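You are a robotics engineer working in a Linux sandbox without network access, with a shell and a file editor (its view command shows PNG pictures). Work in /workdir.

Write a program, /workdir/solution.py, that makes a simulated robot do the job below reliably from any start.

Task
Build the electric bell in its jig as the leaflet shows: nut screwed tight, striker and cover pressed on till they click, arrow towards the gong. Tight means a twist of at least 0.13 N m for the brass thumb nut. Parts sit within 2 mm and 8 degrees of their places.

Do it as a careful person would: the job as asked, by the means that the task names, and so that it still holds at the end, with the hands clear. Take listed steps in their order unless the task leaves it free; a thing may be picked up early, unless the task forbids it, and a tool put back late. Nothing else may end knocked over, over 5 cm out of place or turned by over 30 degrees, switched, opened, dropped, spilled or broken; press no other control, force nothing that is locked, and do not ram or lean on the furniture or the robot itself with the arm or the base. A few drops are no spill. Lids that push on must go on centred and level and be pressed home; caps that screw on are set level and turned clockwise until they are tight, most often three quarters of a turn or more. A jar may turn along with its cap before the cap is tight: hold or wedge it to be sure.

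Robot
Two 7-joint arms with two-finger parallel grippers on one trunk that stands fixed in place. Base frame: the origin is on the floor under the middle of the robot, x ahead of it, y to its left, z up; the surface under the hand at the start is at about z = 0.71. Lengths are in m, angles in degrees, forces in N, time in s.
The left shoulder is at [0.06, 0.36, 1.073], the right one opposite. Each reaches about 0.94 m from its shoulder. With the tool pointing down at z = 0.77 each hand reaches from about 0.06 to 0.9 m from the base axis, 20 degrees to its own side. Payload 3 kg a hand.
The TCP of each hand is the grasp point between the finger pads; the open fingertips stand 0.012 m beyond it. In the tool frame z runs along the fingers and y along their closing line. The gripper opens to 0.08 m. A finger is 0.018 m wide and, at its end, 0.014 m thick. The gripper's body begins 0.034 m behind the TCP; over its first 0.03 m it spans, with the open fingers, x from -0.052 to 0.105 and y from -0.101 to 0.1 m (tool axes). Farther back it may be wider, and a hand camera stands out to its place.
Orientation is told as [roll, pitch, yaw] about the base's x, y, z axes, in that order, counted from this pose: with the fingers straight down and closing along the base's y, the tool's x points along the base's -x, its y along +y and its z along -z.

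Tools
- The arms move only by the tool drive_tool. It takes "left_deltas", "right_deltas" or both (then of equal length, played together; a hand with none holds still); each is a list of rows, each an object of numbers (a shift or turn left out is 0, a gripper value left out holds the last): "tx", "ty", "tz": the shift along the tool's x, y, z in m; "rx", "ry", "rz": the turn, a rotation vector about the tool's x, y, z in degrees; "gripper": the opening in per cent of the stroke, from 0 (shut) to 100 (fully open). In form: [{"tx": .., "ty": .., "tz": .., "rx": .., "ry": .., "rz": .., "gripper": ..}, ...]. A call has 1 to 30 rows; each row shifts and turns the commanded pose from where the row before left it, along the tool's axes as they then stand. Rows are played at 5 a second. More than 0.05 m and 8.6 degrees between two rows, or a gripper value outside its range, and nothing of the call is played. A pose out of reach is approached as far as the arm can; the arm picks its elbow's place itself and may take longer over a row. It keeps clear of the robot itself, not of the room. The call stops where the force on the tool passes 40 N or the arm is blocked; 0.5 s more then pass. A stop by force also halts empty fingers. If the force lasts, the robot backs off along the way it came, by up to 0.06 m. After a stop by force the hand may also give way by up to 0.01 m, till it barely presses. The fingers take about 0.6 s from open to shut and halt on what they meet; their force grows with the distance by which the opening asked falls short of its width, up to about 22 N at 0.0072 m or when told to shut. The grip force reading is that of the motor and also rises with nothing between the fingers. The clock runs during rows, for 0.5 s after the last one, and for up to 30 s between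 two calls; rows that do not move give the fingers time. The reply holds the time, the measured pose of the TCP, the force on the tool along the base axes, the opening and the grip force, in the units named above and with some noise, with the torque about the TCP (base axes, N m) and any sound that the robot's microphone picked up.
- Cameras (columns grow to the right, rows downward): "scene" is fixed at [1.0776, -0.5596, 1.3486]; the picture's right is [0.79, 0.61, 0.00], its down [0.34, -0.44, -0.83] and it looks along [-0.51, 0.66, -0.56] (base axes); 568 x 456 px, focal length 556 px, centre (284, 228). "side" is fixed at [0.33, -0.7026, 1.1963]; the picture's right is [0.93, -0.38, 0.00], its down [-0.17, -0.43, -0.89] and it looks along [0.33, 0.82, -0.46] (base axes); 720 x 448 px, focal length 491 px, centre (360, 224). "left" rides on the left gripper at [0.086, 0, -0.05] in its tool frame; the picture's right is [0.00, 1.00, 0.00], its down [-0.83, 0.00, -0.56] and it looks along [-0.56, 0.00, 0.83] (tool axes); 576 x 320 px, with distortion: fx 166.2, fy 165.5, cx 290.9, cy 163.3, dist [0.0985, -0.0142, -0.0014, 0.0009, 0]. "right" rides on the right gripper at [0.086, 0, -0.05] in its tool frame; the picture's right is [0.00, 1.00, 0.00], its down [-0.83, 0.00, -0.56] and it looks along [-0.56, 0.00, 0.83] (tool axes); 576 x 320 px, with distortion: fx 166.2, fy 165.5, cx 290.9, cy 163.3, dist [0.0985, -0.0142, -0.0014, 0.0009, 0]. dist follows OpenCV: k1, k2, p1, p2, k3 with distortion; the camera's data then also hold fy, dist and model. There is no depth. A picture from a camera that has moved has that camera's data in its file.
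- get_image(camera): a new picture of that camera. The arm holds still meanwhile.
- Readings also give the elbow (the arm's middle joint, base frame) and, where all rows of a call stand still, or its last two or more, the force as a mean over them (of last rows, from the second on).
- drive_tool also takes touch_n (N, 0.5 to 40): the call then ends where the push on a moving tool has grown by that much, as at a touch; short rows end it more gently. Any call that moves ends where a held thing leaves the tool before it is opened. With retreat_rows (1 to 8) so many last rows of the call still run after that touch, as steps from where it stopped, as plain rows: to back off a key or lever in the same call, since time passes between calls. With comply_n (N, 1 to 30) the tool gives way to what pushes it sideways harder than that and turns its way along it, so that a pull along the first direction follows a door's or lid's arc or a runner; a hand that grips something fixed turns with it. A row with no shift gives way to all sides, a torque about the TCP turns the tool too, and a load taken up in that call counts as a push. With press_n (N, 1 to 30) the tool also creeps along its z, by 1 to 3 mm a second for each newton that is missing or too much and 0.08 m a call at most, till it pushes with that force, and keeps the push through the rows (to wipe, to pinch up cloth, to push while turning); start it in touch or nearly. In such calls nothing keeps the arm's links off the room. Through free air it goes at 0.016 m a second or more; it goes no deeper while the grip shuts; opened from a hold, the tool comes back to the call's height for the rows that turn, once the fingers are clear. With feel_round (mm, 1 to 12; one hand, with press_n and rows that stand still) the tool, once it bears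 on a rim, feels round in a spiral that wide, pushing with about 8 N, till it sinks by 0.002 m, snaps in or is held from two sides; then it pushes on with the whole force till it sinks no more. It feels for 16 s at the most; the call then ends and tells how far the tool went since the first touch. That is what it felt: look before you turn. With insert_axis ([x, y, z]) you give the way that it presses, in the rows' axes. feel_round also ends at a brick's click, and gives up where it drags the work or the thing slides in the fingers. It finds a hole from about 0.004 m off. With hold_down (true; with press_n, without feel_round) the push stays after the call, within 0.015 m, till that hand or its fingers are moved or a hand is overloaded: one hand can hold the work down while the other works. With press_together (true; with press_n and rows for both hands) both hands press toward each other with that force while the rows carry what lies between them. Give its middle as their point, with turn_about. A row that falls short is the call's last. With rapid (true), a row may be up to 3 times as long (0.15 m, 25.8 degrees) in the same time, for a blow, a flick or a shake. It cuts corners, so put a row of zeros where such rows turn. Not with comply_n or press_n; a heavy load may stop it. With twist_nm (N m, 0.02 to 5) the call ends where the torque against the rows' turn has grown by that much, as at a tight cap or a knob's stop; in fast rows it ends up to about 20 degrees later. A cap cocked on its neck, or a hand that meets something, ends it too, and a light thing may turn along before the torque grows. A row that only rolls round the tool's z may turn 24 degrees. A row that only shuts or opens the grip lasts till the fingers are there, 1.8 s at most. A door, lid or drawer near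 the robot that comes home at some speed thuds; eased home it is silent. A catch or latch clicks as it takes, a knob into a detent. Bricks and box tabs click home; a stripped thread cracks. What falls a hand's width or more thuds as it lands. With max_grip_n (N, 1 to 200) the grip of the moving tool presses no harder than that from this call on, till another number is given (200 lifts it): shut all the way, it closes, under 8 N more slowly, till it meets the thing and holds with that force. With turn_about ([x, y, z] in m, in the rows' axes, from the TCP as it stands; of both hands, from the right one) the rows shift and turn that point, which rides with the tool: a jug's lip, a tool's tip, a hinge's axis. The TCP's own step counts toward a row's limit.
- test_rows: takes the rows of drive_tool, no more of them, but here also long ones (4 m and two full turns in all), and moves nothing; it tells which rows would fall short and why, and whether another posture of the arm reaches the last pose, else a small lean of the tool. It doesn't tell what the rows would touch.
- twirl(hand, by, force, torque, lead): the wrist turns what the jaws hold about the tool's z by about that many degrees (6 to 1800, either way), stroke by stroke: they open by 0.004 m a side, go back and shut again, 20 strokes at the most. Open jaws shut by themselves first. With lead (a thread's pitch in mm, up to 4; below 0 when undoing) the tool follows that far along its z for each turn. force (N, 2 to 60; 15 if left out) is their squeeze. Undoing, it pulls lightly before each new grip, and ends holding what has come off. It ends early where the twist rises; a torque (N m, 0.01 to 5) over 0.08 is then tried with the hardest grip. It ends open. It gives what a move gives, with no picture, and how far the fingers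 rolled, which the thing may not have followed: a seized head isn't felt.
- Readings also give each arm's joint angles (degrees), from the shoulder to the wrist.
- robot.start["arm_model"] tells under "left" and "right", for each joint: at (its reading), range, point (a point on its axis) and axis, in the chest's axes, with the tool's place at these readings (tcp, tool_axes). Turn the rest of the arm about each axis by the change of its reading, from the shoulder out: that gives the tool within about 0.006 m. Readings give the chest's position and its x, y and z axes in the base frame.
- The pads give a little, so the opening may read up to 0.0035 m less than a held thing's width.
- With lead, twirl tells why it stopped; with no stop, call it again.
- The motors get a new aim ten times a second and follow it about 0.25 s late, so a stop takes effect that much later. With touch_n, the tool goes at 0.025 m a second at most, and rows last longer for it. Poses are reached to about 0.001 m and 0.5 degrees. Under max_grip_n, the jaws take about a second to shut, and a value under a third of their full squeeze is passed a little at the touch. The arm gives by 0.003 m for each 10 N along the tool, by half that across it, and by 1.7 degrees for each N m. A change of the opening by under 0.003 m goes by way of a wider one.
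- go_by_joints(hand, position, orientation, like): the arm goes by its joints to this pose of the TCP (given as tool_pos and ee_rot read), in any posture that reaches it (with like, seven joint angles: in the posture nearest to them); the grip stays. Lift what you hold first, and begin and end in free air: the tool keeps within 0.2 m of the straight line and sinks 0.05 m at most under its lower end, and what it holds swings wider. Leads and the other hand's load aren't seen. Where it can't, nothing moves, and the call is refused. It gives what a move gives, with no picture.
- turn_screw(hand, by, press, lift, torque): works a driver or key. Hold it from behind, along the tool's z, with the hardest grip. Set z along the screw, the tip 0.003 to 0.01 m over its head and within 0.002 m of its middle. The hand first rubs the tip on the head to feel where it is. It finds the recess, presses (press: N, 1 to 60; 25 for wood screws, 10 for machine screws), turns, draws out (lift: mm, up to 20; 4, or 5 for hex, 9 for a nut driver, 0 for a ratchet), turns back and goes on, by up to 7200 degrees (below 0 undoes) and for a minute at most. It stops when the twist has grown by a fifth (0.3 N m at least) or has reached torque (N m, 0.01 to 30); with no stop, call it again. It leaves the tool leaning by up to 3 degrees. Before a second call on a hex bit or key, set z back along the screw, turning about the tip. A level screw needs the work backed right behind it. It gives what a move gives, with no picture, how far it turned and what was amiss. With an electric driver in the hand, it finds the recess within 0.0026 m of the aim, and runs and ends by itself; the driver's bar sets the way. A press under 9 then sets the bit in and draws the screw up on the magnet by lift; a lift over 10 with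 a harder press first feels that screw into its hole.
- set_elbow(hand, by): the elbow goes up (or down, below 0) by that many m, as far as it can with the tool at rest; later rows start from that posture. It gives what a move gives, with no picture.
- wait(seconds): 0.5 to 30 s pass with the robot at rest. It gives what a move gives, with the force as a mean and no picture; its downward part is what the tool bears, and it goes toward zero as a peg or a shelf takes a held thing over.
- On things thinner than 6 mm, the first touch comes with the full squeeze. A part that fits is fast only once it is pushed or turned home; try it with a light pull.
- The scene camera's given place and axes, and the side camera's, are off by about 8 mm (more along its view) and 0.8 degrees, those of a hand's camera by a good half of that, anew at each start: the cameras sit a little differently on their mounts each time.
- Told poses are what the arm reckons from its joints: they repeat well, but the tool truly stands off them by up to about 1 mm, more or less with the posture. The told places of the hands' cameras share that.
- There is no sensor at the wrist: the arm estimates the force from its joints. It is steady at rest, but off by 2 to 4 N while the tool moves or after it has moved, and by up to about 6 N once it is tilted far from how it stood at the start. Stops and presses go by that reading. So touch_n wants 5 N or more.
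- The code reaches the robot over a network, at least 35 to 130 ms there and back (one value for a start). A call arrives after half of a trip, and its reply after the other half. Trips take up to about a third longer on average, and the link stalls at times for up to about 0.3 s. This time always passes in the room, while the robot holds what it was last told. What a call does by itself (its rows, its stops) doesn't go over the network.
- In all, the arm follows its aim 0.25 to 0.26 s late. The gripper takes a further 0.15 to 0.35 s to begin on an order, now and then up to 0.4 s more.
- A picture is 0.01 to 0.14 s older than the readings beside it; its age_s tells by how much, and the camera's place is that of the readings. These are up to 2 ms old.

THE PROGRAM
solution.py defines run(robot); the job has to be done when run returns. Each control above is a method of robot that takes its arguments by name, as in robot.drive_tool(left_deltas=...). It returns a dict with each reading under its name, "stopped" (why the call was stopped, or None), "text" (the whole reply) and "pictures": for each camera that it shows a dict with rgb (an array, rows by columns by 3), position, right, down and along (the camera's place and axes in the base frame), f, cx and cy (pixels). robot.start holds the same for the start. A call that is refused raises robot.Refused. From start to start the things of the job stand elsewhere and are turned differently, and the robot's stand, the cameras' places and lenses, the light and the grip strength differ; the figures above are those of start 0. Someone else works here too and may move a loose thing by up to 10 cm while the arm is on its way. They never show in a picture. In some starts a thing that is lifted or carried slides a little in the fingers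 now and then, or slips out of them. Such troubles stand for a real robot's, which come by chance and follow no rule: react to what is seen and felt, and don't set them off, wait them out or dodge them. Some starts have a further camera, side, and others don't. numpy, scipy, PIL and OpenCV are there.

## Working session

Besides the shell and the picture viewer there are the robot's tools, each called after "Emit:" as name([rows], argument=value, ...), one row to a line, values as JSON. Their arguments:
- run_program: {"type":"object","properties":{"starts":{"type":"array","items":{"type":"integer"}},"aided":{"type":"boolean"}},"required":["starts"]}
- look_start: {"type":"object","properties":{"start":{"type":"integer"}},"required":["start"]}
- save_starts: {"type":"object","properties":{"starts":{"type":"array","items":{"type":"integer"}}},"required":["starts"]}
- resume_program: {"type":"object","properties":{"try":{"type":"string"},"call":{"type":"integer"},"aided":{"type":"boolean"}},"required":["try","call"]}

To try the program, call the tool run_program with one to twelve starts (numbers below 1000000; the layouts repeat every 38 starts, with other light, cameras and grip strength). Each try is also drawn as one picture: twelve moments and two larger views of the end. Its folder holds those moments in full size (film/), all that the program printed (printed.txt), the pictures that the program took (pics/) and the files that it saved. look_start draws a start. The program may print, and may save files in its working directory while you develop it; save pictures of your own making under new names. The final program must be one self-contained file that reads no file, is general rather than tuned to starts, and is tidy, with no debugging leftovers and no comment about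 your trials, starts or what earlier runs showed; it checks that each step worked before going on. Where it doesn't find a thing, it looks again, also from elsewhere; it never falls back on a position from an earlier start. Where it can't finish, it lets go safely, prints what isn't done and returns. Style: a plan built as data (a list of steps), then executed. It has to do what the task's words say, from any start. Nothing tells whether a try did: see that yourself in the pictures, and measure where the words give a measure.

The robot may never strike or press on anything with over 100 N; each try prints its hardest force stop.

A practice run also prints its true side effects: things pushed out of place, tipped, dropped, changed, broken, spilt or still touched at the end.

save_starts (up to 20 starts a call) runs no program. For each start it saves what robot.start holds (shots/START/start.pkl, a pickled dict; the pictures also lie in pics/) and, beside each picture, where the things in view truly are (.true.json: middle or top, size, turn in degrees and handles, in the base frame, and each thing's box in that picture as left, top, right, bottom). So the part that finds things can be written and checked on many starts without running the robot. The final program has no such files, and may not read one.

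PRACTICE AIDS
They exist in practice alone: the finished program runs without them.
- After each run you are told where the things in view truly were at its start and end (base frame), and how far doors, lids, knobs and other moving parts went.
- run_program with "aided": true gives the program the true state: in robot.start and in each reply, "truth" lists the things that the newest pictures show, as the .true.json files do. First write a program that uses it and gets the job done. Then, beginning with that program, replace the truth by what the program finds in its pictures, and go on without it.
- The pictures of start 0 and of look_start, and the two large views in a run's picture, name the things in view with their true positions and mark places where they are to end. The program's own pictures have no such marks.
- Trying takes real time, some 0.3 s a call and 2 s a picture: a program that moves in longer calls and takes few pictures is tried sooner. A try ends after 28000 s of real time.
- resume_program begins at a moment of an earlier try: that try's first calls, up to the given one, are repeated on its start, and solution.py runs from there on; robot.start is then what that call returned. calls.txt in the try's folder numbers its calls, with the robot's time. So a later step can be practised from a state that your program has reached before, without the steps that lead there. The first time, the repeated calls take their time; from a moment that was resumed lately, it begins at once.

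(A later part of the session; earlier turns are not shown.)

```bash
cd /workdir && cat src/i_bench.py
```

```text
# ---------------------------------------------------------------- the bench: what lies where, and the hands that look at it

PARK = {'left': pose((250, 620, 1100), (0, 0, 40)) @ DOWN, 'right': pose((300, -620, 1100), (0, 0, -40)) @ DOWN}
OUTLOOKS = [pose((x, y, 1100)) @ DOWN for x, y in ((500, -50), (620, -200), (400, -200), (600, 50))]
# Each hand's round of views: the spot looked at, the heading, the lean and the distance.
TOUR = {'right': [((0, 0, 0), 180, 34, 170), ((0, 0, 0), 90, 25, 230), ((70, 120, 0), 90, 10, 210),
                  ((200, 10, 0), 90, 10, 220), ((200, 0, 0), 0, 25, 200)],
        'left': [((0, 0, 0), 0, 34, 170), ((0, 0, 0), 90, 25, 230), ((-70, 120, 0), 90, 10, 210),
                 ((-120, -20, 0), 90, 10, 220), ((-180, 0, 0), 180, 28, 220)]}
UNSEEN = [box('any', (-300, 350), (-150, 200), (0, 50))]               # where a thing that isn't found may be
JIG = Shape(LANDMARKS.solids[:4] + BASE[1:6], 1.5)


class Thing:
    """A loose thing: where it was last, and which hand's close views that rests on."""

    def __init__(self, name):
        self.kind = KINDS[name]
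        self.at, self.found, self.witness, self.views = None, False, None, []
        self.sought = self.seated = self.fast = self.built = False
        self.moves = self.presses = 0

    def put(self, at, found=True):
        self.at, self.found, self.witness, self.views = at, found, None, []
        self.sought &= not found

    @property
    def middle(self):
        return carry(self.at, self.kind.middle)

    @property
    def solids(self):
        return [s.moved(self.at) for s in self.kind.solids] if self.found else []


class Bench:
    def __init__(self, robot):
        self.robot = robot
        self.hands = [Hand(robot, side) for side in ('right', 'left')]
        self.active = None
        self.things = [Thing(name) for name in ('cover', 'tape', 'gong', 'coil', 'coil', 'striker', 'nut', 'spacer', 'yoke')]
        self.leaflet = [Solid(s.material, np.vstack([carry(pose((-472, y, BENCH_Z)), s.corners) for y in (-25, 15)])) for s in LEAFLET]
        self.shunned = []
        self.chance = np.random.default_rng(0)

    @property
    def loose(self):
        return [thing for thing in self.things if thing.kind.name in PINCHES and not (thing.seated or thing is self.active.thing)]

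    def solids(self, *without):
        return [s for thing in self.things if thing not in without for s in thing.solids]

    def clutter(self, *without, wary=False):
        unseen = UNSEEN if wary and not all(thing.found for thing in self.loose) else []
        return Clutter(self.leaflet[:1] + unseen + self.solids(*without), self.leaflet[1:], self.shunned)

    def clues(self, views, *without):
        solids = self.leaflet + self.solids(*without)
        return [Clues(view, solids) for view in views]

    def park(self, hand):
        hand.follow(inv(hand.jig) @ READY, self.clutter())
        hand.swing_to(PARK[hand.side])

    def use(self, hand):
        """Make way for a hand by parking the other."""
        if self.active is not hand:
            self.park(self.active)
            self.active = hand
            hand.swing_to(READY)

    def look_at(self, hand, spot, wishes, costs):
        """A view of a spot from the cheapest (heading, lean, distance) that the hand can get to, or None."""
        self.use(hand)
        clutter = self.clutter(wary=True)
        tools = np.array([hand.facing(spot, *wish) for wish in wishes])
        joints, room = hand.postures(tools, clutter)
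        costs = costs + np.abs(joints - hand.joints).max(1) / 150 + np.maximum(25 - room, 0) / 15
        costs[(room < 6) | (clutter.hand_room(tools, 80, 8) < 7)] = np.inf
        for k in np.argsort(costs)[:12]:
            if np.isfinite(costs[k]) and hand.route(tools[k], clutter, 80) is not None:
                hand.travel(tools[k], clutter, 80)
                return hand.look()
        return None

    def tour(self, hand, vary=0):
        """Views of one hand's half of the bench; with vary, from other places each time."""
        changes, views = np.mgrid[-40:41:20, -10:31:10, -30:31:30].reshape(3, -1).T, []
        for spot, *wish in TOUR[hand.side]:
            spot, wish = spot + vary * self.chance.uniform(-50, 50, 3) * (1, 1, 0), wish + vary * self.chance.uniform(-60, 60) * EX
            views.append(self.look_at(hand, spot, wish + changes, norm(changes / (20, 8, 30))))
        return [view for view in views if view is not None]

    def inspect(self, thing, hand):
        """Close views of a thing from two sides; of a lying one, on to its ends."""
        wishes = np.array([(heading, lean, distance) for heading in range(0, 360, 20)
                           for lean, distance in ((34, 160), (20, 175), (48, 165), (30, 210), (56, 185))])
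        spot, views = thing.middle, []
        eyes = np.array([(hand.facing(spot, *wish) @ hand.mount)[:3, 3] for wish in wishes])
        others, points = self.leaflet + BOARD + BASE + self.solids(thing), carry(thing.at, thing.kind.feet[:40])
        costs = np.abs(wishes[:, 1] - 34) / 30 + (wishes[:, 2] - 160) / 30 + [4 * hidden(others, points, eye).mean() for eye in eyes]
        if abs(thing.at[2, 2]) < 0.5:
            costs -= 3 * np.abs(unit(eyes - spot) @ thing.at[:3, 2])
        for _ in range(2):
            view = self.look_at(hand, spot, wishes, costs)
            if view is not None:
                views.append(view)
                costs = costs + np.maximum(50 - angle(eyes - spot, view.eye - spot), 0) / 10
        return views

    def start(self):
        """Find the jig, learn how each camera sits, and find everything."""
        right, left = self.hands
        score, jig = max((find_jig(View(self.robot.start['pictures'][h.side], tool_pose(self.robot.start, h.side), 80))
                          for h in self.hands), key=itemgetter(0))
        log('jig', score, jig[:3, 3])  #dev
        if self.active is None:
            left.swing_to(PARK['left'])
            self.active = right
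        for outlook in OUTLOOKS:
            if score < 0.35:
                right.move(outlook, 45)
                score, jig = find_jig(right.look())
        if score < 0.35:
            raise Setback('the jig was not found')
        views, left.jig = [], jig
        for hand in self.hands:
            hand.jig = jig
            own = self.tour(hand)
            jig, mount, share = calibrate(own, jig, find_pads(own, hand.mount), (8, 6, 4, 3, 2, 1.5, 1.5))
            log('calibrated', hand.side, share)  #dev
            if share < 0.3:
                raise Setback('the jig does not show clearly')
            hand.jig, hand.mount, views = jig, mount, views + own
        at, share = find_leaflet(views)
        if share > 0.3:
            self.leaflet = [s.moved(at) for s in LEAFLET]
        self.find(self.things, views, self.things, 0.25)

    def find(self, things, views, wanted, bar):
        """Look for things in some views. A wanted one that shows where it was needs only a fair match, and is lost without it.
        Elsewhere it has to pass the bar. Any other thing stays as it was unless it shows clearly, and not too far off."""
        known = [thing.found and thing not in wanted for thing in things]
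        for thing in things:
            thing.found = False
        clues = self.clues(views)
        for thing, stays in zip(things, known):
            kind, solids = thing.kind, self.solids()
            heights = GROUND if kind.name == 'tape' else stamp(GROUND.copy(), self.leaflet[:1] + solids)
            score, at, seen = locate(kind, clues, heights, self.leaflet + BOARD + PILLAR + solids, thing.at, thing in wanted, self.chance)
            log('  find', kind.name, 'q%.2f seen %d' % (score / max(seen, 1), seen), None if at is None else carry(at, kind.middle).round(1), 'tilt %d' % (-1 if at is None else angle(at[:3, 2], EZ)), 'was', None if thing.at is None else thing.middle.round(1), stays)  #dev
            if thing not in wanted:
                least = 0.6 * seen + 2000
            elif thing.at is not None and norm(carry(at, kind.middle) - thing.middle) < 15:
                least = 0.2 * seen + 300
            else:
                least = bar * seen + 1200
            thing.found = stays
            if score > least:
                thing.put(max(at @ kind.twins, key=lambda at: round(at[2, 2], 3)))
            for clue in clues if thing.found and thing is not things[-1] else ():
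                clue.add(thing.solids)

    def review(self, views, *wanted, bar=0.6):
        """Bring the places of the loose things up to date from some views."""
        others = [thing for thing in self.loose if thing not in wanted and thing.at is not None]
        clues, doubted = self.clues(views, *self.loose), []
        for thing in others:
            if thing.found and thing.kind.gone(thing.at, clues):
                log('  gone', thing.kind.name, thing.middle)  #dev
                thing.put(thing.at, False)
            total, seen = thing.kind.rate(thing.at[None], clues) if thing.found else (-np.inf, 0)
            if total < 0.1 * seen - 300:
                doubted.append(thing)
        del clues
        if wanted or doubted:
            self.find([thing for thing in self.things if thing in wanted or thing in doubted], views, wanted, bar)

    def study(self, thing, hand):
        """Take a close look at a thing; the hand can then go for it, unless it has moved out of the middle of the views."""
        spot, views = thing.middle, self.inspect(thing, hand)
        if views:
            self.review(views, thing)
        if thing.found and norm(thing.middle - spot) < 30:
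            thing.witness, thing.views = hand, views

    def nearest(self, thing):
        """The hands, the one on a thing's side first."""
        return sorted(self.hands, key=lambda hand: 0 if thing.at is None else -hand.chain.sense * thing.middle[0])

    def seek(self, thing):
        """Look for a lost thing: round where it was last, then all over the bench."""
        thing.sought, views = True, []
        if thing.at is not None:
            self.study(thing, self.nearest(thing)[0])
        for hand, bar in zip(self.nearest(thing), (0.8, 0.25)):
            if not thing.found:
                views += self.tour(hand, vary=1)
                self.review(views, thing, bar=bar)
        if not thing.found:
            raise Setback('the %s was not found' % thing.kind.name)

    def jig_shift(self, views):
        """Where the jig truly is in some close views."""
        return refine(JIG, np.eye(4), views, (3, 2, 1.5, 1.5), (1, 1, 1, 0.2, 0.2, 0.3), self.solids())[0]
```

```bash
cd /workdir && cat src/h_grip.py
```

```text
# ---------------------------------------------------------------- ways to take hold of a part

ALL_ROUND = range(0, 360, 15)
BOTH_WAYS = 0, 180


def endways(z):
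    return pose((0, 0, z), np.c_[EY, EZ, EX])


# Faces that the pads can pinch: a frame in the part, turns of the closing line from that frame's y, half the faces'
# width, their lower and upper end, and whether the part can be built in when held there.
PINCHES = {'yoke': [(pose(), BOTH_WAYS, 3.5, 9, 27, True), (pose(), BOTH_WAYS, 5.8, 0, 7.8, False),
                    (pose(), (90, 270), 22, 0, 7.8, False), (endways(3.9), BOTH_WAYS, 9, -5.8, 5.8, False)],
           'coil': [(pose(), ALL_ROUND, 2, 0, 19, True), (endways(9.5), BOTH_WAYS, 8, -8, 8, False)],
           'spacer': [(pose(), ALL_ROUND, 0, 0, 18, True), (endways(9), BOTH_WAYS, 6, -6, 6, False)],
           'gong': [(pose(), ALL_ROUND, 0, 0, 9, True)],
           'nut': [(pose(), ALL_ROUND, 0, 0, 11.3, True), (endways(6.9), BOTH_WAYS, 5, -5, 5, False)],
           'striker': [(pose(), BOTH_WAYS, 5.9, 0, 11.6, True), (pose(), (90, 270), 15, 4.2, 11.6, True),
                       (pose((25, 0, 0)), BOTH_WAYS, 9, 2, 3.4, False)],
           'cover': [(pose(), (0, 90, 180, 270), 12, 0, 47, True)]}
GRIP = np.dtype([('pose', float, (4, 4)), ('stand', float, (4, 4)), ('width', float), ('gap', float), ('cost', float),
                 ('turn', int), ('lean', int), ('aside', float), ('pinch', int), ('final', bool)])


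def seen_from(poses, points, axis):
    """One coordinate of some points in each of many frames."""
    return np.float32(poses[:, :3, axis]) @ np.float32(points.T) - np.float32((poses[:, :3, axis] * poses[:, :3, 3]).sum(1))[:, None]


@lru_cache
def pad_places(half, low, high):
    """Tool poses, for a closing line along y, whose pads cover enough of a face; with leans, side shifts and costs."""
    face = np.array([(x, 0, z) for x in np.linspace(-half, half, 1 + int(half)) for z in np.arange(low + 0.5, high, 1 + (high > 40))])
    wide = 6 if half < 14 else 15
    leans, asides, depths = np.mgrid[-180:180:5, -wide:wide + 1:3, -8:(high - low) / 2 + 10:1.0].reshape(3, -1)
    poses = stack(np.tile((0, 0, (low + high) / 2), (len(leans), 1)), leans[:, None] * EY) @ DOWN
    poses = poses @ stack(-np.c_[asides, 0 * asides, depths], np.zeros((len(leans), 3)))
    x, z = (seen_from(poses, face, k) for k in (0, 2))
    under = (np.abs(x) < 8.7) & (z > -6) & (z < TIP)
    cover = np.hypot(*((np.where(under, k, -99).max(1) - np.where(under, k, 99).min(1)).clip(0) for k in (x, z)))
    sunk = np.where(under, TIP - z, 0).max(1)
    costs = 0.35 * np.maximum(12 - cover, 0) + 0.35 * np.maximum(9 - sunk, 0) + 0.12 * np.abs(asides) + 0.03 * np.abs(depths - 3)
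    good = (cover > 3.5) & (sunk > 3.5)
    return poses[good], leans[good], asides[good], costs[good]


def grips_on(kind, at, clutter):
    """The grips on a lying part that leave the fingertips and the corners of the hand room."""
    found = []
    for number, (frame, turns, half, low, high, final) in enumerate(PINCHES[kind.name]):
        poses, leans, asides, costs = pad_places(half, low, high)
        band = carry(inv(frame), kind.outside)
        band = band[(band[:, 2] > low - 0.1) & (band[:, 2] < high + 0.1)]
        for turn in turns:
            across = carry(spin(-turn), band)
            width = 2 * across[np.abs(across[:, 0]) < 9, 1].max()
            grips = np.zeros(len(poses), GRIP)
            grips['pose'], grips['lean'], grips['aside'] = frame @ spin(turn) @ poses, leans, asides
            grips['width'], grips['turn'], grips['pinch'], grips['final'], grips['cost'] = width, turn, number, final, costs
            rise = at[2, :3] @ grips['pose'][:, :3, :3]
            grips = grips[(rise[:, 2] < -0.45) & (np.abs(rise[:, 1]) < 0.7)]
            side, out, ahead = (seen_from(grips['pose'], kind.feet, k) for k in range(3))
            grips = grips[~((abs(side) < 10.5) & (ahead < TIP + 1) & (abs(out) > width / 2 + 1.5) | (ahead < -30)).any(1)]
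            grips = grips[clutter.room(carry(at @ grips['pose'], PALM_CORNERS), 7) > 1.3]
            extra = np.full(len(grips), np.inf)
            for gap, margin, fine in ((5, 1, 2.5), (8, 2, 0.8), (14, 3, 0)):
                room = np.min([clutter.finger_room(at @ grips['pose'], min(width + g, 80), margin, TIP_POINTS) for g in (0, gap)], 0)
                cost = np.where(room > 0.8, fine + 0.4 * np.maximum(2.5 - room, 0), np.inf)
                grips['gap'][cost < extra] = min(gap, 80 - width)
                extra = np.minimum(cost, extra)
            grips['cost'] += extra
            found.append(grips[np.isfinite(extra)])
    grips = np.concatenate(found)
    for tool in clutter.shunned:
        changes = inv(tool) @ at @ grips['pose']
        grips['cost'] += 2.5 * ((norm(changes[:, :3, 3]) < 15) & (changes[:, 1, 1] > 0.9) & (changes[:, 2, 2] > 0.98))
    return grips


def shortlist(at, grips, clutter, count=60):
    """The cheapest grip from each direction, if the whole hand has room for it; so many at most."""
    grips = grips[np.argsort(grips['cost'])[:np.isfinite(grips['cost']).sum()]]
    grips = grips[np.sort(np.unique(grips[['turn', 'lean', 'pinch']], return_index=True)[1])]
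    kept = grips[:0]
    for first in range(0, len(grips), count):
        some = grips[first:first + count]
        rooms = [clutter.hand_room(backed(at @ some['pose'], back), some['width'] + some['gap'], 1) for back in (0, 15, 30, APPROACH)]
        kept = np.concatenate([kept, some[np.min(rooms, 0) > 0.3]])
        if len(kept) >= count:
            break
    return kept


APPROACH = 45                                          # the hand comes at a part from this far back


def strain(hand, tools, clutter):
    """A cost for tool poses that grows near the arm's limits and is infinite beyond them."""
    room = hand.postures(tools, clutter)[1]
    return np.where(room > 4, np.maximum(25 - room, 0) / 10, np.inf)


def reach_cost(hand, tools, clutter):
    return np.maximum(strain(hand, tools, clutter), strain(hand, backed(tools, APPROACH), clutter))


def building_grip(step, kind, at, hands, clutter):
    """The best (cost, hand, grip, seat) for taking a part and building it in at one go, or None."""
    grips = grips_on(kind, at, clutter)
    grips = grips[(np.abs(grips['lean']) <= step.lean) & grips['final'] & ((grips['aside'] == 0) | (step.lean > 0))]
    best = None
    for facing in step.facings:
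        seats = pose(step.seat) @ stack(np.zeros((len(grips), 3)), (facing - grips['turn'])[:, None] * EZ)
        fits = kind.turned | ((facing - grips['turn']) % (360 // len(kind.twins)) == 0)
        some = grips[fits]
        tools = raised(seats[fits], step.short) @ some['pose']
        room = np.min([clutter.finger_room(tools, np.minimum(some['width'] + g, 80), 2, TIP_POINTS) for g in (0, 6)], 0)
        some['cost'] += np.where(room > 1, 0.08 * np.abs(some['lean']) + 0.1 * np.abs(some['aside']), np.inf)
        some = shortlist(at, some, clutter)
        if not len(some):
            continue
        seats = pose(step.seat) @ stack(np.zeros((len(some), 3)), (facing - some['turn'])[:, None] * EZ)
        tools = raised(seats, step.short) @ some['pose']
        free = clutter.hand_room(tools, np.minimum(some['width'] + 6, 80), 1) > 0.3
        for hand, extra in hands:
            costs = np.where(free, some['cost'], np.inf) + extra + 0.4 * step.facings.index(facing)
            costs += reach_cost(hand, at @ some['pose'], clutter) + reach_cost(hand, tools, clutter)
            k = costs.argmin()
            if costs[k] < (best[0] if best else np.inf):
                best = costs[k], hand, some[k], seats[k]
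    return best


# ---------------------------------------------------------------- putting a part down where it can be taken better

RIGHTS_ITSELF = {'yoke': 17, 'coil': 26, 'spacer': 22, 'nut': 28, 'gong': 25, 'striker': 12, 'cover': 20}   # from such a tilt


def grounded(kind, turns):
    """Poses with the given turns that stand a part on the floor z = 0, its middle over the origin."""
    stands = turns.copy()
    stands[:, :3, 3] = -turns[:, :3, :3] @ kind.middle
    stands[:, 2, 3] = -(np.float32(turns[:, 2, :3]) @ np.float32(kind.feet.T)).min(1)
    return stands


def standing(kind, grips, up, slack):
    """Poses that stand a part with some direction up, but for a tilt that spares the hand; and whether the hand has room."""
    along = (swing(up, EZ) @ grips['pose'])[:, :3, 2]
    tilts = unit(np.cross(along, -EZ)) * np.minimum(slack, angle(along, -EZ))[:, None]
    stands = grounded(kind, stack(0 * tilts, tilts) @ swing(up, EZ))
    rise = (stands @ grips['pose'])[:, 2]
    rise[:, 1] = -np.abs(rise[:, 1])
    fingers = (rise[:, :3] @ FINGER_CORNERS.T).min(1) + rise[:, 1] * (grips['width'] / 2 + 4) + rise[:, 3]
    return stands, (fingers > 1.5) & ((rise[:, :3] @ PALM_CORNERS.T).min(1) + rise[:, 3] > 5)


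def free_spots(kind, near, clutter, avoid=()):
    """Level spots with room all round for a part, and far from some places; each with a cost."""
    spots = np.mgrid[-220:320:10., -70:220:10., :1].reshape(3, -1).T
    spots[:, 2] = height(clutter.heights, spots).round()
    room = np.zeros(len(spots))
    for level in (0, BENCH_Z):
        flat = (np.abs(clutter.heights - level) < 0.5).astype(np.uint8)
        room = np.maximum(room, height(cv2.distanceTransform(flat, cv2.DIST_L2, 5), spots))
    costs = np.maximum(kind.radius + 35 - room, 0) / 8 + norm(spots - near) / 400 + norm(spots) / 400 - spots[:, 2] / 30
    costs += sum(np.maximum(170 - norm(spots - place), 0) / 15 for place in avoid)
    costs[room < kind.radius + 4] = np.inf
    found = []
    while len(found) < 6 and np.isfinite(costs.min()):
        found.append((costs.min(), spots[costs.argmin()]))
        costs[norm(spots - found[-1][1]) < 45] = np.inf
    return found


def placings(hand, stand, grip, opening, spots, clutter):
    """The (cost, pose) of each way to set a held part down at one of some spots; a lying part best has its top to the robot."""
    if not spots:
        return []
    costs = np.repeat([cost for cost, _ in spots], 12)
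    places = np.array([pose(spot) @ spin(turn) @ stand for _, spot in spots for turn in range(0, 360, 30)])
    free = np.min([clutter.hand_room(backed(places @ grip, back), opening, 3) for back in (0, 20, APPROACH)], 0) > 0.5
    costs = np.where(free, costs + (1 + places[:, 1, 2]) / 2 + reach_cost(hand, places @ grip, clutter), np.inf)
    return [(costs[k], places[k]) for k in np.argsort(costs) if np.isfinite(costs[k])]


def setting_moves(kind, at, ups, tilt, hands, spots, clutter):
    """The (cost, hand, grip, place) of ways to set a part down with one of some directions up, best first."""
    grips, moves = grips_on(kind, at, clutter), []
    fines = np.full(len(grips), np.inf)
    for up in ups:
        for share in (1, 0.7, 0.4, 0):
            stands, fits = standing(kind, grips, up, share * tilt)
            fits &= 2.5 * share ** 2 < fines
            grips['stand'][fits], fines[fits] = stands[fits], 2.5 * share ** 2
    grips['cost'] += fines + 0.01 * angle((at @ grips['pose'])[:, :3, 2], -EZ)
    grips = shortlist(at, grips, clutter)
    for hand, extra in hands if len(grips) else ():
        costs = grips['cost'] + extra + reach_cost(hand, at @ grips['pose'], clutter)
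        for k in np.argsort(costs)[:min(5, np.isfinite(costs).sum())]:
            ways = placings(hand, grips[k]['stand'], grips[k]['pose'], min(grips[k]['width'] + 10, 80), spots, clutter)
            moves += [(costs[k] + cost, hand, grips[k], place) for cost, place in ways]
    return sorted(moves, key=itemgetter(0))


def clearing_move(kind, at, hands, clutter, suits=lambda rest: True, avoid=()):
    """The best (cost, hand, grip, place) for moving a part into the open, or None.

    If it can be, the part is stood upright in a pose that suits. Else it goes, on its side if it is upside down,
    to where it can be stood up."""
    middle = carry(at, kind.middle)
    spots = free_spots(kind, middle, clutter, avoid)
    rests = [up @ twin[:3, :3].T for up in kind.rests[:, 2, :3] for twin in kind.twins]
    ups = [carry(spin(turn), up) for up in rests for turn in (range(0, 360, 15) if kind.turned else [0])]

    def lying_up(p):
        return max(ups, key=lambda up: up @ p[2, :3])

    def standing_moves(start):
        return setting_moves(kind, start, rests[:len(kind.twins)], RIGHTS_ITSELF[kind.name], hands, spots, clutter)

    moves, test, tried = standing_moves(at), suits, []
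    if not moves:
        test, others = standing_moves, [spot for spot in spots if norm(spot[1] - middle) > 35]
        if at[2, 2] < -0.5:
            moves = setting_moves(kind, at, [up for up in ups if abs(up[2]) < 0.5], 12, hands, others, clutter)
        moves = moves or setting_moves(kind, at, [lying_up(at)], 8, hands, others, clutter)
    for move in moves:
        spot, turn = carry(move[3], kind.middle), swing(move[3][:3, :3] @ lying_up(move[3]), EZ) @ move[3]
        rest = shifted(grounded(kind, turn[None])[0], (*spot[:2], height(clutter.heights, spot)))
        if len(tried) < 15 and all(max(apart(rest, other)) > 40 for other in tried):
            if test(max(rest @ kind.twins, key=lambda at: round(at[2, 2], 3))):
                return move
            tried.append(rest)
    return moves[0] if moves else None


def pushing_move(kind, at, hands, clutter):
    """The best (cost, hand, first pose, last pose) for pushing a part into the open with shut fingers, or None."""
    feet, middle = carry(at, kind.feet), carry(at, kind.middle)
    floor = feet[:, 2].min()
    turns = np.array([spin(heading) @ pose(turn=(side, lean, 0)) @ DOWN
                      for heading in range(0, 360, 15) for lean in (-45, -30, -15, 0, 15, 28) for side in (-20, 0, 20)])
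    tips = carry(turns, np.vstack([TIP_POINTS, TIP_POINTS * (1, -1, 1)]))
    tall = cv2.distanceTransform((clutter.heights < 60).astype(np.uint8), cv2.DIST_L2, 5)
    steep = cv2.distanceTransform((clutter.heights < floor + 4).astype(np.uint8), cv2.DIST_L2, 5)
    moves = []
    for heading in range(0, 360, 15):
        way, across = spin(heading)[:3, :2].T
        for length in (25, 45, 70):
            end = middle + length * way
            swept = np.vstack([feet + k * way for k in range(3, length + 1, 6)])
            if (height(clutter.heights, swept) > swept[:, 2] + 2).mean() > 0.002 or end[1] < -80:
                break
            gain = sum(min(height(far, end), most) - min(height(far, middle), most) for far, most in ((tall, 150), (steep, 50)))
            for aside in (-8, 0, 8):
                ahead = feet[np.abs((feet - middle) @ across - aside) < 20]
                tools = turns.copy()
                tools[:, :3, 3] = (((ahead @ way).min() - 3 - (tips @ way).max(1))[:, None] * way + (middle @ across + aside) * across
                                   + (floor + 2.5 - tips[..., 2].min(1))[:, None] * EZ - TIP * (turns[:, :3, 2] @ across)[:, None] * across)
                tools = tools[(clutter.room(carry(tools, PALM_CORNERS), 7) > 1.3) & (clutter.finger_room(tools, 0, 2, TIP_POINTS) > 1)]
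                costs = angle(tools[:, :3, 2], -EZ) / 40 + np.abs(tools[:, 2, 1]) * 2 + 2 * np.maximum(-tools[:, :3, 2] @ way, 0)
                moves += [(cost + abs(aside) / 8 - gain / 15, tool, (length + 3) * way) for cost, tool in zip(costs, tools) if gain > 10]
    moves.sort(key=itemgetter(0))
    for first in range(0, len(moves), 200):
        costs, tools, ways = (np.array(part) for part in zip(*moves[first:first + 200]))
        backs = backed(tools, APPROACH)
        for share in (0, 0.3, 0.6, 1):
            for some in (tools, (tools + backs) / 2, backs):
                ok = np.flatnonzero(np.isfinite(costs))
                costs[ok[clutter.hand_room(stack(share * ways[ok], 0 * ways[ok]) @ some[ok], 0, 1) < 0.3]] = np.inf
        ok = np.isfinite(costs)
        if ok.any():
            tools, ends = tools[ok], stack(ways[ok], 0 * ways[ok]) @ tools[ok]
            totals = [costs[ok] + extra + reach_cost(hand, tools, clutter) + reach_cost(hand, ends, clutter) for hand, extra in hands]
            which, k = np.unravel_index(np.argmin(totals), np.shape(totals))
            if np.isfinite(totals[which][k]):
                return totals[which][k], hands[which][0], tools[k], ends[k]
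    return None
```

```bash
cd /workdir && cat src/g_find.py; cat dev/rec.py dev/wrap.py dev/lg.sh dev/live.py
```

```text
# ---------------------------------------------------------------- finding parts by their colours and outlines

# Colours are taken against the board's: lightness, warmth (red over blue) and tint (green over both), as logarithms.
# Each row: lightness and its spread, warmth and its spread, tint, its growth with warmth and its spread.
COLOURS = {'board': (0, 0.16, 0, 0.02, 0, 0, 0.01), 'wood': (-0.33, 0.22, 0.52, 0.045, 0.03, 0, 0.015),
           'black': (-0.65, 0.4, 0.18, 0.04, -0.01, 0, 0.015), 'white': (0, 0.42, 0.21, 0.05, 0.01, 0, 0.015),
           'label': (0, 0.4, 0.21, 0.05, 0, 0, 0.015), 'print': (0.25, 0.25, 0.22, 0.07, 0, -0.3, 0.02),
           'tape': (0.05, 0.3, 0.3, 0.05, 0.04, 0, 0.015), 'bore': (-0.85, 0.45, 0.28, 0.06, 0.02, 0, 0.02),
           'steel': (-0.25, 0.4, 0.22, 0.08, 0.01, 0, 0.02), 'iron': (-0.8, 0.28, 0.1, 0.1, -0.01, 0, 0.02),
           'chrome': (0, 0.3, 0.16, 0.05, -0.02, 0, 0.02), 'mirror': (-0.53, 0.25, 0.19, 0.2, -0.01, 0, 0.025),
           'flange': (-1.05, 0.5, 0.12, 0.14, -0.02, 0, 0.03), 'hole': (-1.8, 0.65, 0.25, 0.3, 0.02, 0.2, 0.05),
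           'copper': (-1.45, 0.42, 1.3, 0.5, -0.01, 0.13, 0.06), 'brass': (-0.55, 0.42, 0.9, 0.26, 0.2, 0.27, 0.03),
           'red': (-0.78, 0.36, 1.2, 0.25, -0.45, -0.38, 0.045), 'slot': (-2, 0.6, 1, 0.5, -0.35, -0.42, 0.08),
           'plate': (0, 0.45, 0.23, 0.06, 0.01, 0, 0.015), 'grey': (-0.4, 0.6, 0.22, 0.14, 0, 0, 0.025), 'any': (-0.7, 0.8, 0.5, 0.5, 0, 0, 0.14)}
LAYERS = [m for m in COLOURS if m not in ('board', 'wood', 'black', 'plate', 'grey', 'any')] + ['around']
SLANTS = 8                                             # directions of edges that are told apart
DIRECTIONS = sphere(220).astype(np.float32)


def likelihood(colours, row):
    light, light_spread, warm, warm_spread, tint, growth, tint_spread = row
    warmer = colours[1] - warm
    far = 1 + (((colours[0] - light) / light_spread) ** 2 + (warmer / warm_spread) ** 2
               + ((colours[2] - tint - growth * warmer) / tint_spread) ** 2) / 5
    return 1 / (np.square(far * far) * (light_spread * warm_spread * tint_spread))


class Clues:
    """For each pixel of a view, how much it speaks for each material and each slant of edge, against what is known."""

    def __init__(self, view, solids):
        self.view, self.rows = view, int(view.size[1])
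        self.known = []
        self.depth = np.full(view.size.prod(), np.inf, np.float32)
        self.owner = np.full(view.size.prod(), -1, np.int16)
        self.add([s.moved(view.tool) for s in view.hand] + BENCH + BOARD + FITTINGS + BASE + FURNITURE + solids)

    def add(self, solids):
        rays = self.view.rays()
        for solid in solids:
            reach = solid.reach(self.view.eye, rays)
            self.owner[reach < self.depth] = len(self.known)
            self.depth = np.minimum(self.depth, reach)
            self.known.append(solid.material)
        self.weigh()

    def weigh(self):
        owner = self.owner.reshape(self.rows, -1)
        border = cv2.morphologyEx(owner, cv2.MORPH_GRADIENT, np.ones((3, 3))) > 0
        border = cv2.dilate(border.astype(np.uint8), cv2.getStructuringElement(cv2.MORPH_CROSS, (3, 3))).ravel() > 0
        names = list(COLOURS)
        behind = np.array([names.index(m if m in names else 'any') for m in self.known + ['any']])[self.owner]
        board, wood = (behind == 0) & ~border, (behind == 1) & ~border
        logs = np.log(cv2.GaussianBlur(self.view.rgb.astype(np.float32), (0, 0), 0.6) + 8).reshape(-1, 3)
        colours = np.float32([[1 / 3] * 3, [1, 0, -1], [-0.5, 1, -0.5]]) @ logs.T
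        middles = [np.median(colours[:, part & (self.depth < 450)][:, ::5], 1) if (part & (self.depth < 450)).sum() > 1500 else None
                   for part in (board, wood)]
        table = dict(COLOURS)
        if middles[0] is None:
            middles[0] = (np.median(colours, 1) if middles[1] is None else middles[1]) - np.float32((-0.33, 0.52, 0.03))
        colours -= middles[0][:, None]
        if middles[1] is not None:
            light, warm, tint = (middles[1] - middles[0]).tolist()
            table['wood'] = (light, 0.22, warm, 0.04, tint, 0, 0.013)
        usual = np.zeros(len(behind), np.float32)
        for number in np.unique(behind):
            here = behind == number
            usual[here] = likelihood(colours[:, here], table[names[number]])
        odd = (likelihood(colours, COLOURS['grey']) + likelihood(colours, COLOURS['any'])) / 2
        each = [likelihood(colours, COLOURS[m]) for m in LAYERS[:-1]]
        rare = 0.05 * odd + 0.15 * np.mean(each, 0)
        usual = np.where(behind == names.index('any'), 6 * odd, np.where(border, usual / 2 + 2 * odd, usual)) + rare
        plain = board | wood
        floor = np.where(plain, -2.5, -1).astype(np.float32)
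        layers = [np.clip(np.log(one / usual + 1e-6), floor, 4) for one in each]
        layers.append(np.where(plain, np.clip(np.log(1.15 - rare / usual), -2, 0.1), 0))
        shade = cv2.GaussianBlur(self.view.rgb, (0, 0), 2).reshape(-1, 3).mean(1, np.float32)
        across, down = (s.reshape(-1, 3).astype(np.float32) / FINE * (170 / (shade + 50))[:, None] for s in self.view.slopes)
        xx, xy, yy = ((a * b) @ np.float32([1 / 3] * 3) for a, b in ((across, across), (across, down), (down, down)))
        slopes = [np.sqrt(np.maximum(xx * np.sin(t) ** 2 - 2 * xy * np.sin(t) * np.cos(t) + yy * np.cos(t) ** 2, 0))
                  for t in np.arange(SLANTS, dtype=np.float32) * np.float32(np.pi / SLANTS)]
        top = np.where(plain, 1, np.where(border, 0.3, 0.7)).astype(np.float32)
        for k in range(SLANTS):
            clear = np.maximum(slopes[k] - slopes[k - SLANTS // 2] - 0.7, 0)
            layers.append(5 * (np.minimum(clear / (clear + 4), top) - 0.3))
        self.maps = np.array([(25 * layer).astype(np.int8) for layer in layers])
        self.limit = np.where(behind < 2, 9999, np.minimum(self.depth + 6, 9999)).astype(np.int16)
        frame = np.ones((self.rows, len(behind) // self.rows), bool)
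        frame[1:-1, 1:-1] = False
        self.limit[frame.ravel()] = -9999

    def read(self, local, layers):
        """The clues under points in the camera's frame (poses x 3 x points), and which of the points show."""
        x, y = self.view.pixels(local[:, 0], local[:, 1], local[:, 2])
        columns = len(self.limit) // self.rows
        cells = np.clip(y + 0.5, 0, self.rows - 1).astype(np.int32) * columns + np.clip(x + 0.5, 0, columns - 1).astype(np.int32)
        shown = (norm(local.transpose(0, 2, 1)) < self.limit[cells]) & (local[:, 2] > 15)
        return self.maps[layers, cells] * shown, shown


class Kind(Shape):
    """A kind of part. 'ups' are the directions in it that point up as it lies; 'twins' map it on to itself."""

    def __init__(self, name, solids, key, ups, twins=(), turned=False):
        super().__init__(solids)
        self.name, self.key, self.twins, self.turned = name, key, np.array([np.eye(4), *twins]), turned
        self.rests = np.array([swing(unit(up), EZ) @ pose(-self.middle) for up in ups])
        self.tilts = np.array([angle(up, EZ) for up in ups])
        bulk = [s for s in solids if -s.gap(s.middle) > 0.1]
        self.outside = outer_points(bulk, 4)
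        self.outside = self.outside[np.unique(np.rint(self.outside / 2.5), axis=0, return_index=True)[1]]
        self.feet = self.outside[np.random.default_rng(0).permutation(len(self.outside))[:260]]
        self.marks = self.middle + 0.7 * self.radius * np.vstack([np.eye(3), -np.eye(3)])
        if turned:
            self.marks[:, :2] = 0
        surface = skin(solids, self.radius / 22)
        keys = surface[0][np.isin(surface[2], key)] - self.middle
        keys = np.vstack([carry(spin(a), keys) for a in range(0, 360, 10)])
        self.footprint = cv2.GaussianBlur(np.histogram2d(*keys[:, :2].T, 35, [(-52.5, 52.5)] * 2)[0], (0, 0), 1)
        looks = [self.look(self.middle + 200 * direction, *surface) for direction in DIRECTIONS]
        self.spots, self.lines = (np.array(part, np.float32) for part in zip(*looks))

    def look(self, eye, points, normals, materials):
        """Weighted samples of what shows from an eye: spots with their layers, and bits of edge with their directions."""
        chance, sight = np.random.default_rng(0), unit(eye - self.middle)
        areas = np.maximum((unit(eye - points) * normals).sum(1), 0) * (self.radius / 22) ** 2
        areas *= np.where(np.isin(materials, ['hole', 'bore', 'label', 'print']), 2.5, 1)
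        areas[areas > 0] *= ~hidden(self.solids, points[areas > 0], eye)
        ids, _ = self.edges(eye)
        across = np.cross(self.steps[ids], sight)
        lengths = norm(across)
        around = np.vstack([self.points[ids] + 2.5 * side * unit(across) for side in (1, -1)])
        free = ~hidden(self.solids, eye + 2 * (around - eye), eye)
        layers = np.r_[[LAYERS.index(m) for m in materials], np.full(len(around), len(LAYERS) - 1)]
        areas = np.r_[areas, 2.5 * np.tile(lengths, 2) * free]
        odds = areas / np.sqrt(np.bincount(layers, areas)[layers] + 1)
        samples = []
        for rows, sizes, odds in ((np.c_[np.vstack([points, around]), layers], areas, odds),
                                  (np.c_[self.points[ids], unit(self.steps[ids])], 6 * lengths, lengths)):
            marks = (np.arange(200) * 0.618034 + chance.random()) % 1
            picks = np.searchsorted(np.cumsum(odds) / odds.sum(), marks)
            samples.append(np.c_[rows[picks], sizes[picks] / odds[picks] * odds.sum()].T)
        return samples

    def rate(self, poses, clues, count=200):
        """How much the pictures speak for each pose, and the same for each unit of the part that shows."""
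        total, seen = np.zeros(len(poses)), np.zeros(len(poses))
        for clue in clues:
            frames = (clue.view.back @ poses).astype(np.float32)
            turn, shift = frames[:, :3, :3], frames[:, :3, 3:]
            middles = turn @ self.middle.astype(np.float32) + shift[:, :, 0]
            which = ((-middles[:, None] @ turn)[:, 0] @ DIRECTIONS.T).argmax(1)
            spots, lines = self.spots[which, :, :count], self.lines[which, :, :count]
            local, along = turn @ lines[:, :3] + shift, turn @ lines[:, 3:6]
            slant = np.arctan2(along[:, 1] * local[:, 2] - along[:, 2] * local[:, 1], along[:, 0] * local[:, 2] - along[:, 2] * local[:, 0])
            slants = len(LAYERS) + np.rint(slant * (SLANTS / np.pi)).astype(np.int32) % SLANTS
            nearness = (200 / np.maximum(norm(middles), 130)) ** 2 / count
            for places, layers, weights in ((turn @ spots[:, :3] + shift, spots[:, 3].astype(np.int32), spots[:, 4]), (local, slants, lines[:, 6])):
                values, shown = clue.read(places, layers)
                total += nearness * (values * weights).sum(1) / 25
                seen += nearness * (shown * weights).sum(1)
        return total, seen

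    def gone(self, at, clues):
        """Whether the pictures show mostly bare bench where a part should be."""
        points, bare, seen = carry(at, self.feet), 0, 0
        for clue in clues:
            values, shown = clue.read(carry(clue.view.back, points).T[None], LAYERS.index('around'))
            bare, seen = bare + (values > 0).mean(), seen + (values != 0).mean()
        return seen > 0.4 and bare > 0.7 * seen

    def differ(self, poses, other):
        """How far a part is from lying as at another pose, for each pose."""
        others = carry(other @ self.twins, self.marks)
        return norm(carry(poses, self.marks)[:, None] - others).max(2).min(1)

    def clearance(self, poses, heights):
        feet = (carry(some, self.feet) for some in np.array_split(poses, 1 + len(poses) // 300))
        return np.concatenate([(some[..., 2] - height(heights, some)).min(1) for some in feet])


def likely_places(kind, clues, heights, count, near=None):
    """Spots on the bench, or within a hand's move of a place, where the pictures show most of a part's key materials."""
    x, y = np.mgrid[-330:400:3., -140:248:3.]
    points, total = np.stack([x, y, 0 * x], -1), 0
    for lift in (5, 12, 0.7 * kind.radius):
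        points[..., 2] = cv2.GaussianBlur(np.minimum(height(heights, points), 20), (0, 0), 2) + lift
        votes, seen = 0, 0.5
        for clue in clues:
            local = carry(clue.view.back, points).transpose(0, 2, 1)
            values, shown = zip(*(clue.read(local, LAYERS.index(m)) for m in kind.key))
            nearness = np.minimum(1, 250 / norm(points - clue.view.eye)) ** 2
            votes, seen = votes + nearness * np.max(values, 0), seen + nearness * shown[0]
        total = np.maximum(total, cv2.filter2D(np.maximum(votes / seen - 10, 0), -1, kind.footprint, borderType=cv2.BORDER_CONSTANT))
    total[(height(ROOM, points) > 60) | (False if near is None else norm(points - near) > 125)] = -1
    places = []
    while len(places) < count and total.max() > 0:
        best = np.unravel_index(total.argmax(), total.shape)
        places.append(points[best])
        total[norm(points[..., :2] - points[best][:2]) < max(18, 0.7 * kind.radius)] = -1
    return places


def find_leaflet(views):
    shape, doubt = Shape(LEAFLET, 4), (10, 10, 0.2, 0.05, 0.05, 3)
    tries = [refine(shape, pose((x, y, BENCH_Z)), views, (10, 7, 5, 3, 2), doubt) for x in (-495, -485, -475) for y in (-15, 5)]
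    return max(tries, key=itemgetter(1))


def distinct(kind, poses, scores, gap, count):
    """Numbers of the best poses that differ from each other."""
    order, kept = np.argsort(-scores)[:40 * count], []
    while len(order) and len(kept) < count:
        kept.append(order[0])
        order = order[kind.differ(poses[order], poses[order[0]]) > gap]
    return kept


def judge(kind, poses, clues, heights, count=200):
    """Scores of poses: what the pictures say, less a fine for floating or sinking."""
    scores = []
    for some in np.array_split(poses, 1 + len(poses) * count // 30000):
        total, seen = kind.rate(some, clues, count)
        scores.append(total - seen * np.minimum(0.1 * np.maximum(np.abs(kind.clearance(some, heights)) - 0.7, 0), 1))
    return np.concatenate(scores)


def polish(kind, at, clues, heights, others):
    """Fit a pose to the edges, and lay it flat if the pictures allow that."""
    views = [clue.view for clue in clues]
    fitted = refine(kind, at, views, (2.5, 2, 1.5), (2,) * 3 + (8,) * 3, others)[0]
    poses, bonus = [at, fitted], [0.94, 1]
    tilt, about = angle(fitted[:3, 2], EZ), carry(fitted, kind.middle)
    off = min(kind.tilts - tilt, key=abs)
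    if abs(off) < 9:
        flat = nudged(fitted, np.r_[0, 0, 0, off * unit(np.cross(EZ, fitted[:3, 2]))], about)
        flat = shifted(flat, (0, 0, -kind.clearance(flat[None], heights)[0]))
        sway = 0.05 if abs(tilt + off - 90) > 45 else 1
        poses.append(refine(kind, flat, views, (2, 1.5, 1.5), (3, 3, 0.15, sway, sway, 10), others)[0])
        bonus.append(1.05)
    scores = judge(kind, np.array(poses), clues, heights) * bonus
    return scores.max(), poses[scores.argmax()]


def search(kind, clues, heights, others, place, spread, chance):
    """The score and the pose, near a place, that suit the pictures best."""

    def settle(poses, share):
        poses[:, 2, 3] -= share * kind.clearance(poses, heights)
        return poses

    count = 3500
    spots = chance.normal(place, spread, (count, 3))
    tilts = chance.normal(0, 18, (count, 3)) * (1, 1, 0) * (chance.random((count, 1)) < 0.5)
    rests = kind.rests[np.where(chance.random(count) < 0.3, 0, chance.integers(len(kind.rests), size=count))]
    poses = settle(stack(spots, tilts) @ stack(0 * spots, chance.uniform(0, 360, (count, 1)) * EZ) @ rests, 1)
    scores = judge(kind, poses, clues, heights, 32)
    for keep, brood, step, points in ((160, 8, 4, 32), (100, 10, 3, 40), (60, 14, 2.2, 48), (40, 20, 1.6, 64),
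                                      (24, 24, 1.2, 80), (16, 30, 0.9, 100), (12, 30, 0.7, 200)):
        parents = np.repeat(poses[distinct(kind, poses, scores, 0.25 * kind.radius, keep)], brood, 0)
        count, about = len(parents), carry(parents, kind.middle[None])[:, 0]
        steps = chance.normal(0, step * (kind.radius / 20) ** 0.5, (count, 6)) * (chance.random((count, 6)) < 0.6)
        steps[::brood] = 0
        poses = stack(about + steps[:, :3], steps[:, 3:] * 80 / kind.radius) @ stack(-about, 0 * about) @ parents
        poses = settle(poses, (chance.random(count) < 0.6) & (np.arange(count) % brood > 0))
        scores = judge(kind, poses, clues, heights, points)
    best = poses[distinct(kind, poses, scores, 0.25 * kind.radius, 5)]
    best = [*best, *(best[0] @ pose(kind.middle, turn) @ pose(-kind.middle) for turn in ((180, 0, 0), (0, 0, 90), (0, 0, 180)))]
    return max((polish(kind, at, clues, heights, others) for at in best), key=itemgetter(0))


def locate(kind, clues, heights, others, last, anywhere, chance):
    """The best score and pose for a part, and how much of it shows: sought where it was last, then at likely places."""
    fits, places = [], []
    if last is not None:
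        fits.append(polish(kind, last, clues, heights, others))
        places.append((carry(last, kind.middle), 3))
    places += [(place, 0.25 * kind.radius) for place in likely_places(kind, clues, heights, 2 + 3 * anywhere, None if anywhere else places[0][0])]
    score, at, seen = 0, last, 0
    for number, place in enumerate(places):
        fits.append(search(kind, clues, heights, others, *place, chance))
        score, at = max(fits, key=itemgetter(0))
        seen = kind.rate(at[None], clues)[1][0]
        if score > seen + 2000 and (number or last is None):
            break
    return score, at, seen


KINDS = {kind.name: kind for kind in (
    Kind('cover', COVER, ['red'], [EZ, EX, -EX, EY, -EY, -EZ]),
    Kind('tape', TAPE, ['tape'], [EZ], turned=True),
    Kind('striker', STRIKER, ['steel', 'brass'], [(-0.15, 0, 1), -EZ, (0.1, 1, 0), (0.1, -1, 0)]),
    Kind('gong', GONG, ['chrome'], [EZ], turned=True),
    Kind('coil', COIL, ['copper', 'flange'], [EZ, -EZ, EX, EY, EX + EY, EX - EY], [spin(180)]),
    Kind('nut', NUT, ['brass'], [EZ, -EZ, EX], turned=True),
    Kind('spacer', SPACER, ['white'], [EZ, EX], [pose((0, 0, 18), (180, 0, 0))], turned=True),
    Kind('yoke', YOKE, ['steel', 'iron'], [EZ, (1, 0, -0.12), -EZ], [spin(180)]))}
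import pickle, time, resource
np.set_printoptions(precision=2, suppress=True, linewidth=200)
_count = [0]; _calls = [0]; _t0 = time.time(); _log = open('log.txt', 'w')
def log(*a): print(*a, file=_log, flush=True)
def _saved(self):
    self.reading = self.robot.wait(seconds=0.5)
    r = self.robot.get_image(camera=self.side)
    picture = r['pictures'][self.side]
    view = View(picture, tool_pose(self.reading, self.side), self.opening)
    view.put(self.tool, self.mount)
    view.truth = r.get('truth'); view.n = _count[0]
    pickle.dump(dict(picture=picture, told=view.told, opening=view.opening, side=self.side, jig=self.jig, mount=self.mount, truth=r.get('truth'), tag=getattr(self, 'tag', '')), open('v%03d.pkl' % _count[0], 'wb'))
    log('  view', _count[0], self.side, self.tool[:3, 3])
    _count[0] += 1
    return view
Hand.look = _saved
class Spy:
    """logs every call"""
    def __init__(s, robot): s.r = robot; s.start = robot.start; s.Refused = robot.Refused; s.hands = {}
    def __getattr__(s, name):
        def call(**k):
            r = getattr(s.r, name)(**k); _calls[0] += 1
            if name == 'get_image' or name == 'wait' and k['seconds'] == 0.5: return r
            side = k.get('hand') or ('left' if 'left_deltas' in k else 'right'); h = s.hands.get(side)
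            rows = k.get(side + '_deltas', [])
            opts = {a: b for a, b in k.items() if 'deltas' not in a and a != 'hand'}
            if h is not None:
                T = inv(h.jig) @ tool_pose(r, side)
                log('   #%d t%.0f %s %s n%d g%s %s -> %s F%s w%.1f gf%.0f j%s %s' % (_calls[0], r['time'], side[0], name[:5], len(rows), ('%.0f' % (0.8 * rows[0]['gripper']) if rows and 'gripper' in rows[0] else '-'), opts or '', T[:3, 3], np.round(r[side + '_wrist_force'], 0), 1000 * r[side + '_gripper_width'], r[side + '_grip_force'], np.round(r[side + '_joint angles'][:3]).astype(int), extra(r)))
            return r
        return call
def extra(r):
    return ' | '.join(l for l in r['text'].split('\n') if l.strip() and not l.startswith(('left_', 'right_', 'chest', 'time')))[:400]
import traceback
_init = Hand.__init__
def _reg(self, robot, side): _init(self, robot, side); robot.hands[side] = self
Hand.__init__ = _reg
_run = run
def run(robot):
    try: _run(Spy(robot))
    except Exception: log(traceback.format_exc()); print(traceback.format_exc()[-600:])
    print('real', round(time.time() - _t0), 'cpu', round(time.process_time()), 'MB', resource.getrusage(0).ru_maxrss // 1024)
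_regard = Fitter.regard
def _regard2(self, hand):
    before, kind = hand.held, hand.thing.kind
    view = _regard(self, hand)
    pickle.dump((view.n, kind.name, before, hand.held), open('h%03d.pkl' % view.n, 'wb'))
    near = [t for t in view.truth or [] if kind.name in t['name'] and 'wound' not in t['name'] and (kind.name != 'gong' or 'spacer' not in t['name'])]
    if near:
        t = min(near, key=lambda t: norm(1000 * np.array(t['centre']) - view.told[:3, 3]))
        true = carry(inv(view.told), 1000 * np.array(t['centre']))
        log('  TRUE slip', (true - carry(before, kind.middle)).round(1), 'fit', (carry(hand.held, kind.middle) - carry(before, kind.middle)).round(1), 'tilt', t['tilt'], 'mine', round(angle((view.tool @ before)[:3, 2], EZ)), round(angle((view.tool @ hand.held)[:3, 2], EZ)))
    return view
Fitter.regard = _regard2
#!/bin/bash
# lg.sh run [from-pattern [to-pattern]] ; B=1 leaves out the calls
f() { if [ -n "$B" ]; then grep -v '^   #'; else cat; fi; }
sed -n "/${2:-.}/,/${3:-ZZZZ}/p" /workdir/runs/$1/log.txt | f | grep -v '^  view\|^left_\|^right_\|^time\|^chest' | sed -E 's/(left|right) joints allow a turn about the tool.s z of: \[[^]]*\]( \| )?//; s/the force on the tool changed by as much as was asked.*/TOUCH/; s/, .insert_axis.: [^]]*]//; s/ +/ /g; s/\[ /[/g' | cut -c1-${W:-230}
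from lib import *
import lib
def log(*a): pass
lib.log=log
class R: Refused=KeyError
def pk(run,k): return pickle.load(open('/workdir/runs/%s/v%03d.pkl'%(run,k),'rb'))
def nviews(run): return len(glob.glob('/workdir/runs/%s/v*.pkl'%run))
@lru_cache
def cals(run):
    out={}
    for k in range(nviews(run)-1,9,-1):
        d=pk(run,k); out.setdefault(d['side'],(d['jig'],d['mount']))
        if len(out)==2: break
    for side,ks in (('right',range(5)),('left',range(5,10))):
        if side not in out:
            vs=[load('/workdir/runs/%s/v%03d.pkl'%(run,k)) for k in ks]
            out[side]=calibrate(vs,vs[0].d['jig'],find_pads(vs,vs[0].d['mount']),(8,6,4,3,2,1.5,1.5))[:2]
    return out
def lv(run,k):
    v=load('/workdir/runs/%s/v%03d.pkl'%(run,k)); j,m=cals(run)[v.side]; v.jig=j; v.put(inv(j)@v.told,m); return v
def truth(v,name): return [(carry(inv(v.jig),1000*np.array(t['centre'])),t) for t in v.d['truth'] or [] if name in t['name'] and 'wound' not in t['name'] and 'taped' not in t['name']]
def bench(run):
    n=int(run.split('start')[1]); r=R(); r.start=pickle.load(open('/workdir/shots/%d/start.pkl'%(n%38),'rb'))
    b=Fitter(r); b.active=b.hands[1]
    for h in b.hands: h.jig,h.mount=cals(run)[h.side]
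    vs=[lv(run,k) for k in range(10)]
    b.leaflet=[s.moved(find_leaflet(vs)[0]) for s in LEAFLET]
    return b,vs
```

```bash
cd /workdir && ls runs | tail -30; B=0 dev/lg.sh 017_start9 2>/dev/null | grep -n "inserted" | head
```

```text
010_start25
010_start29
010_start33
010_start37
010_start7
010_start9
011_start1
011_start2
011_start29
012_start29
013_start1
014_start0
014_start1
015_start0
015_start17
015_start18
015_start3
015_start37
015_start4
015_start6
015_start7
016_start4
017_start11
017_start14
017_start25
017_start26
017_start3
017_start30
017_start36
017_start9
23: inserted, left [-0.2 0.13 0.63]
37: inserted, left [0.72 0.19 27.64]
99: inserted, left [0.22 0.45 11.56]
137: inserted, left [-0.51 -0.34 11.73]
```

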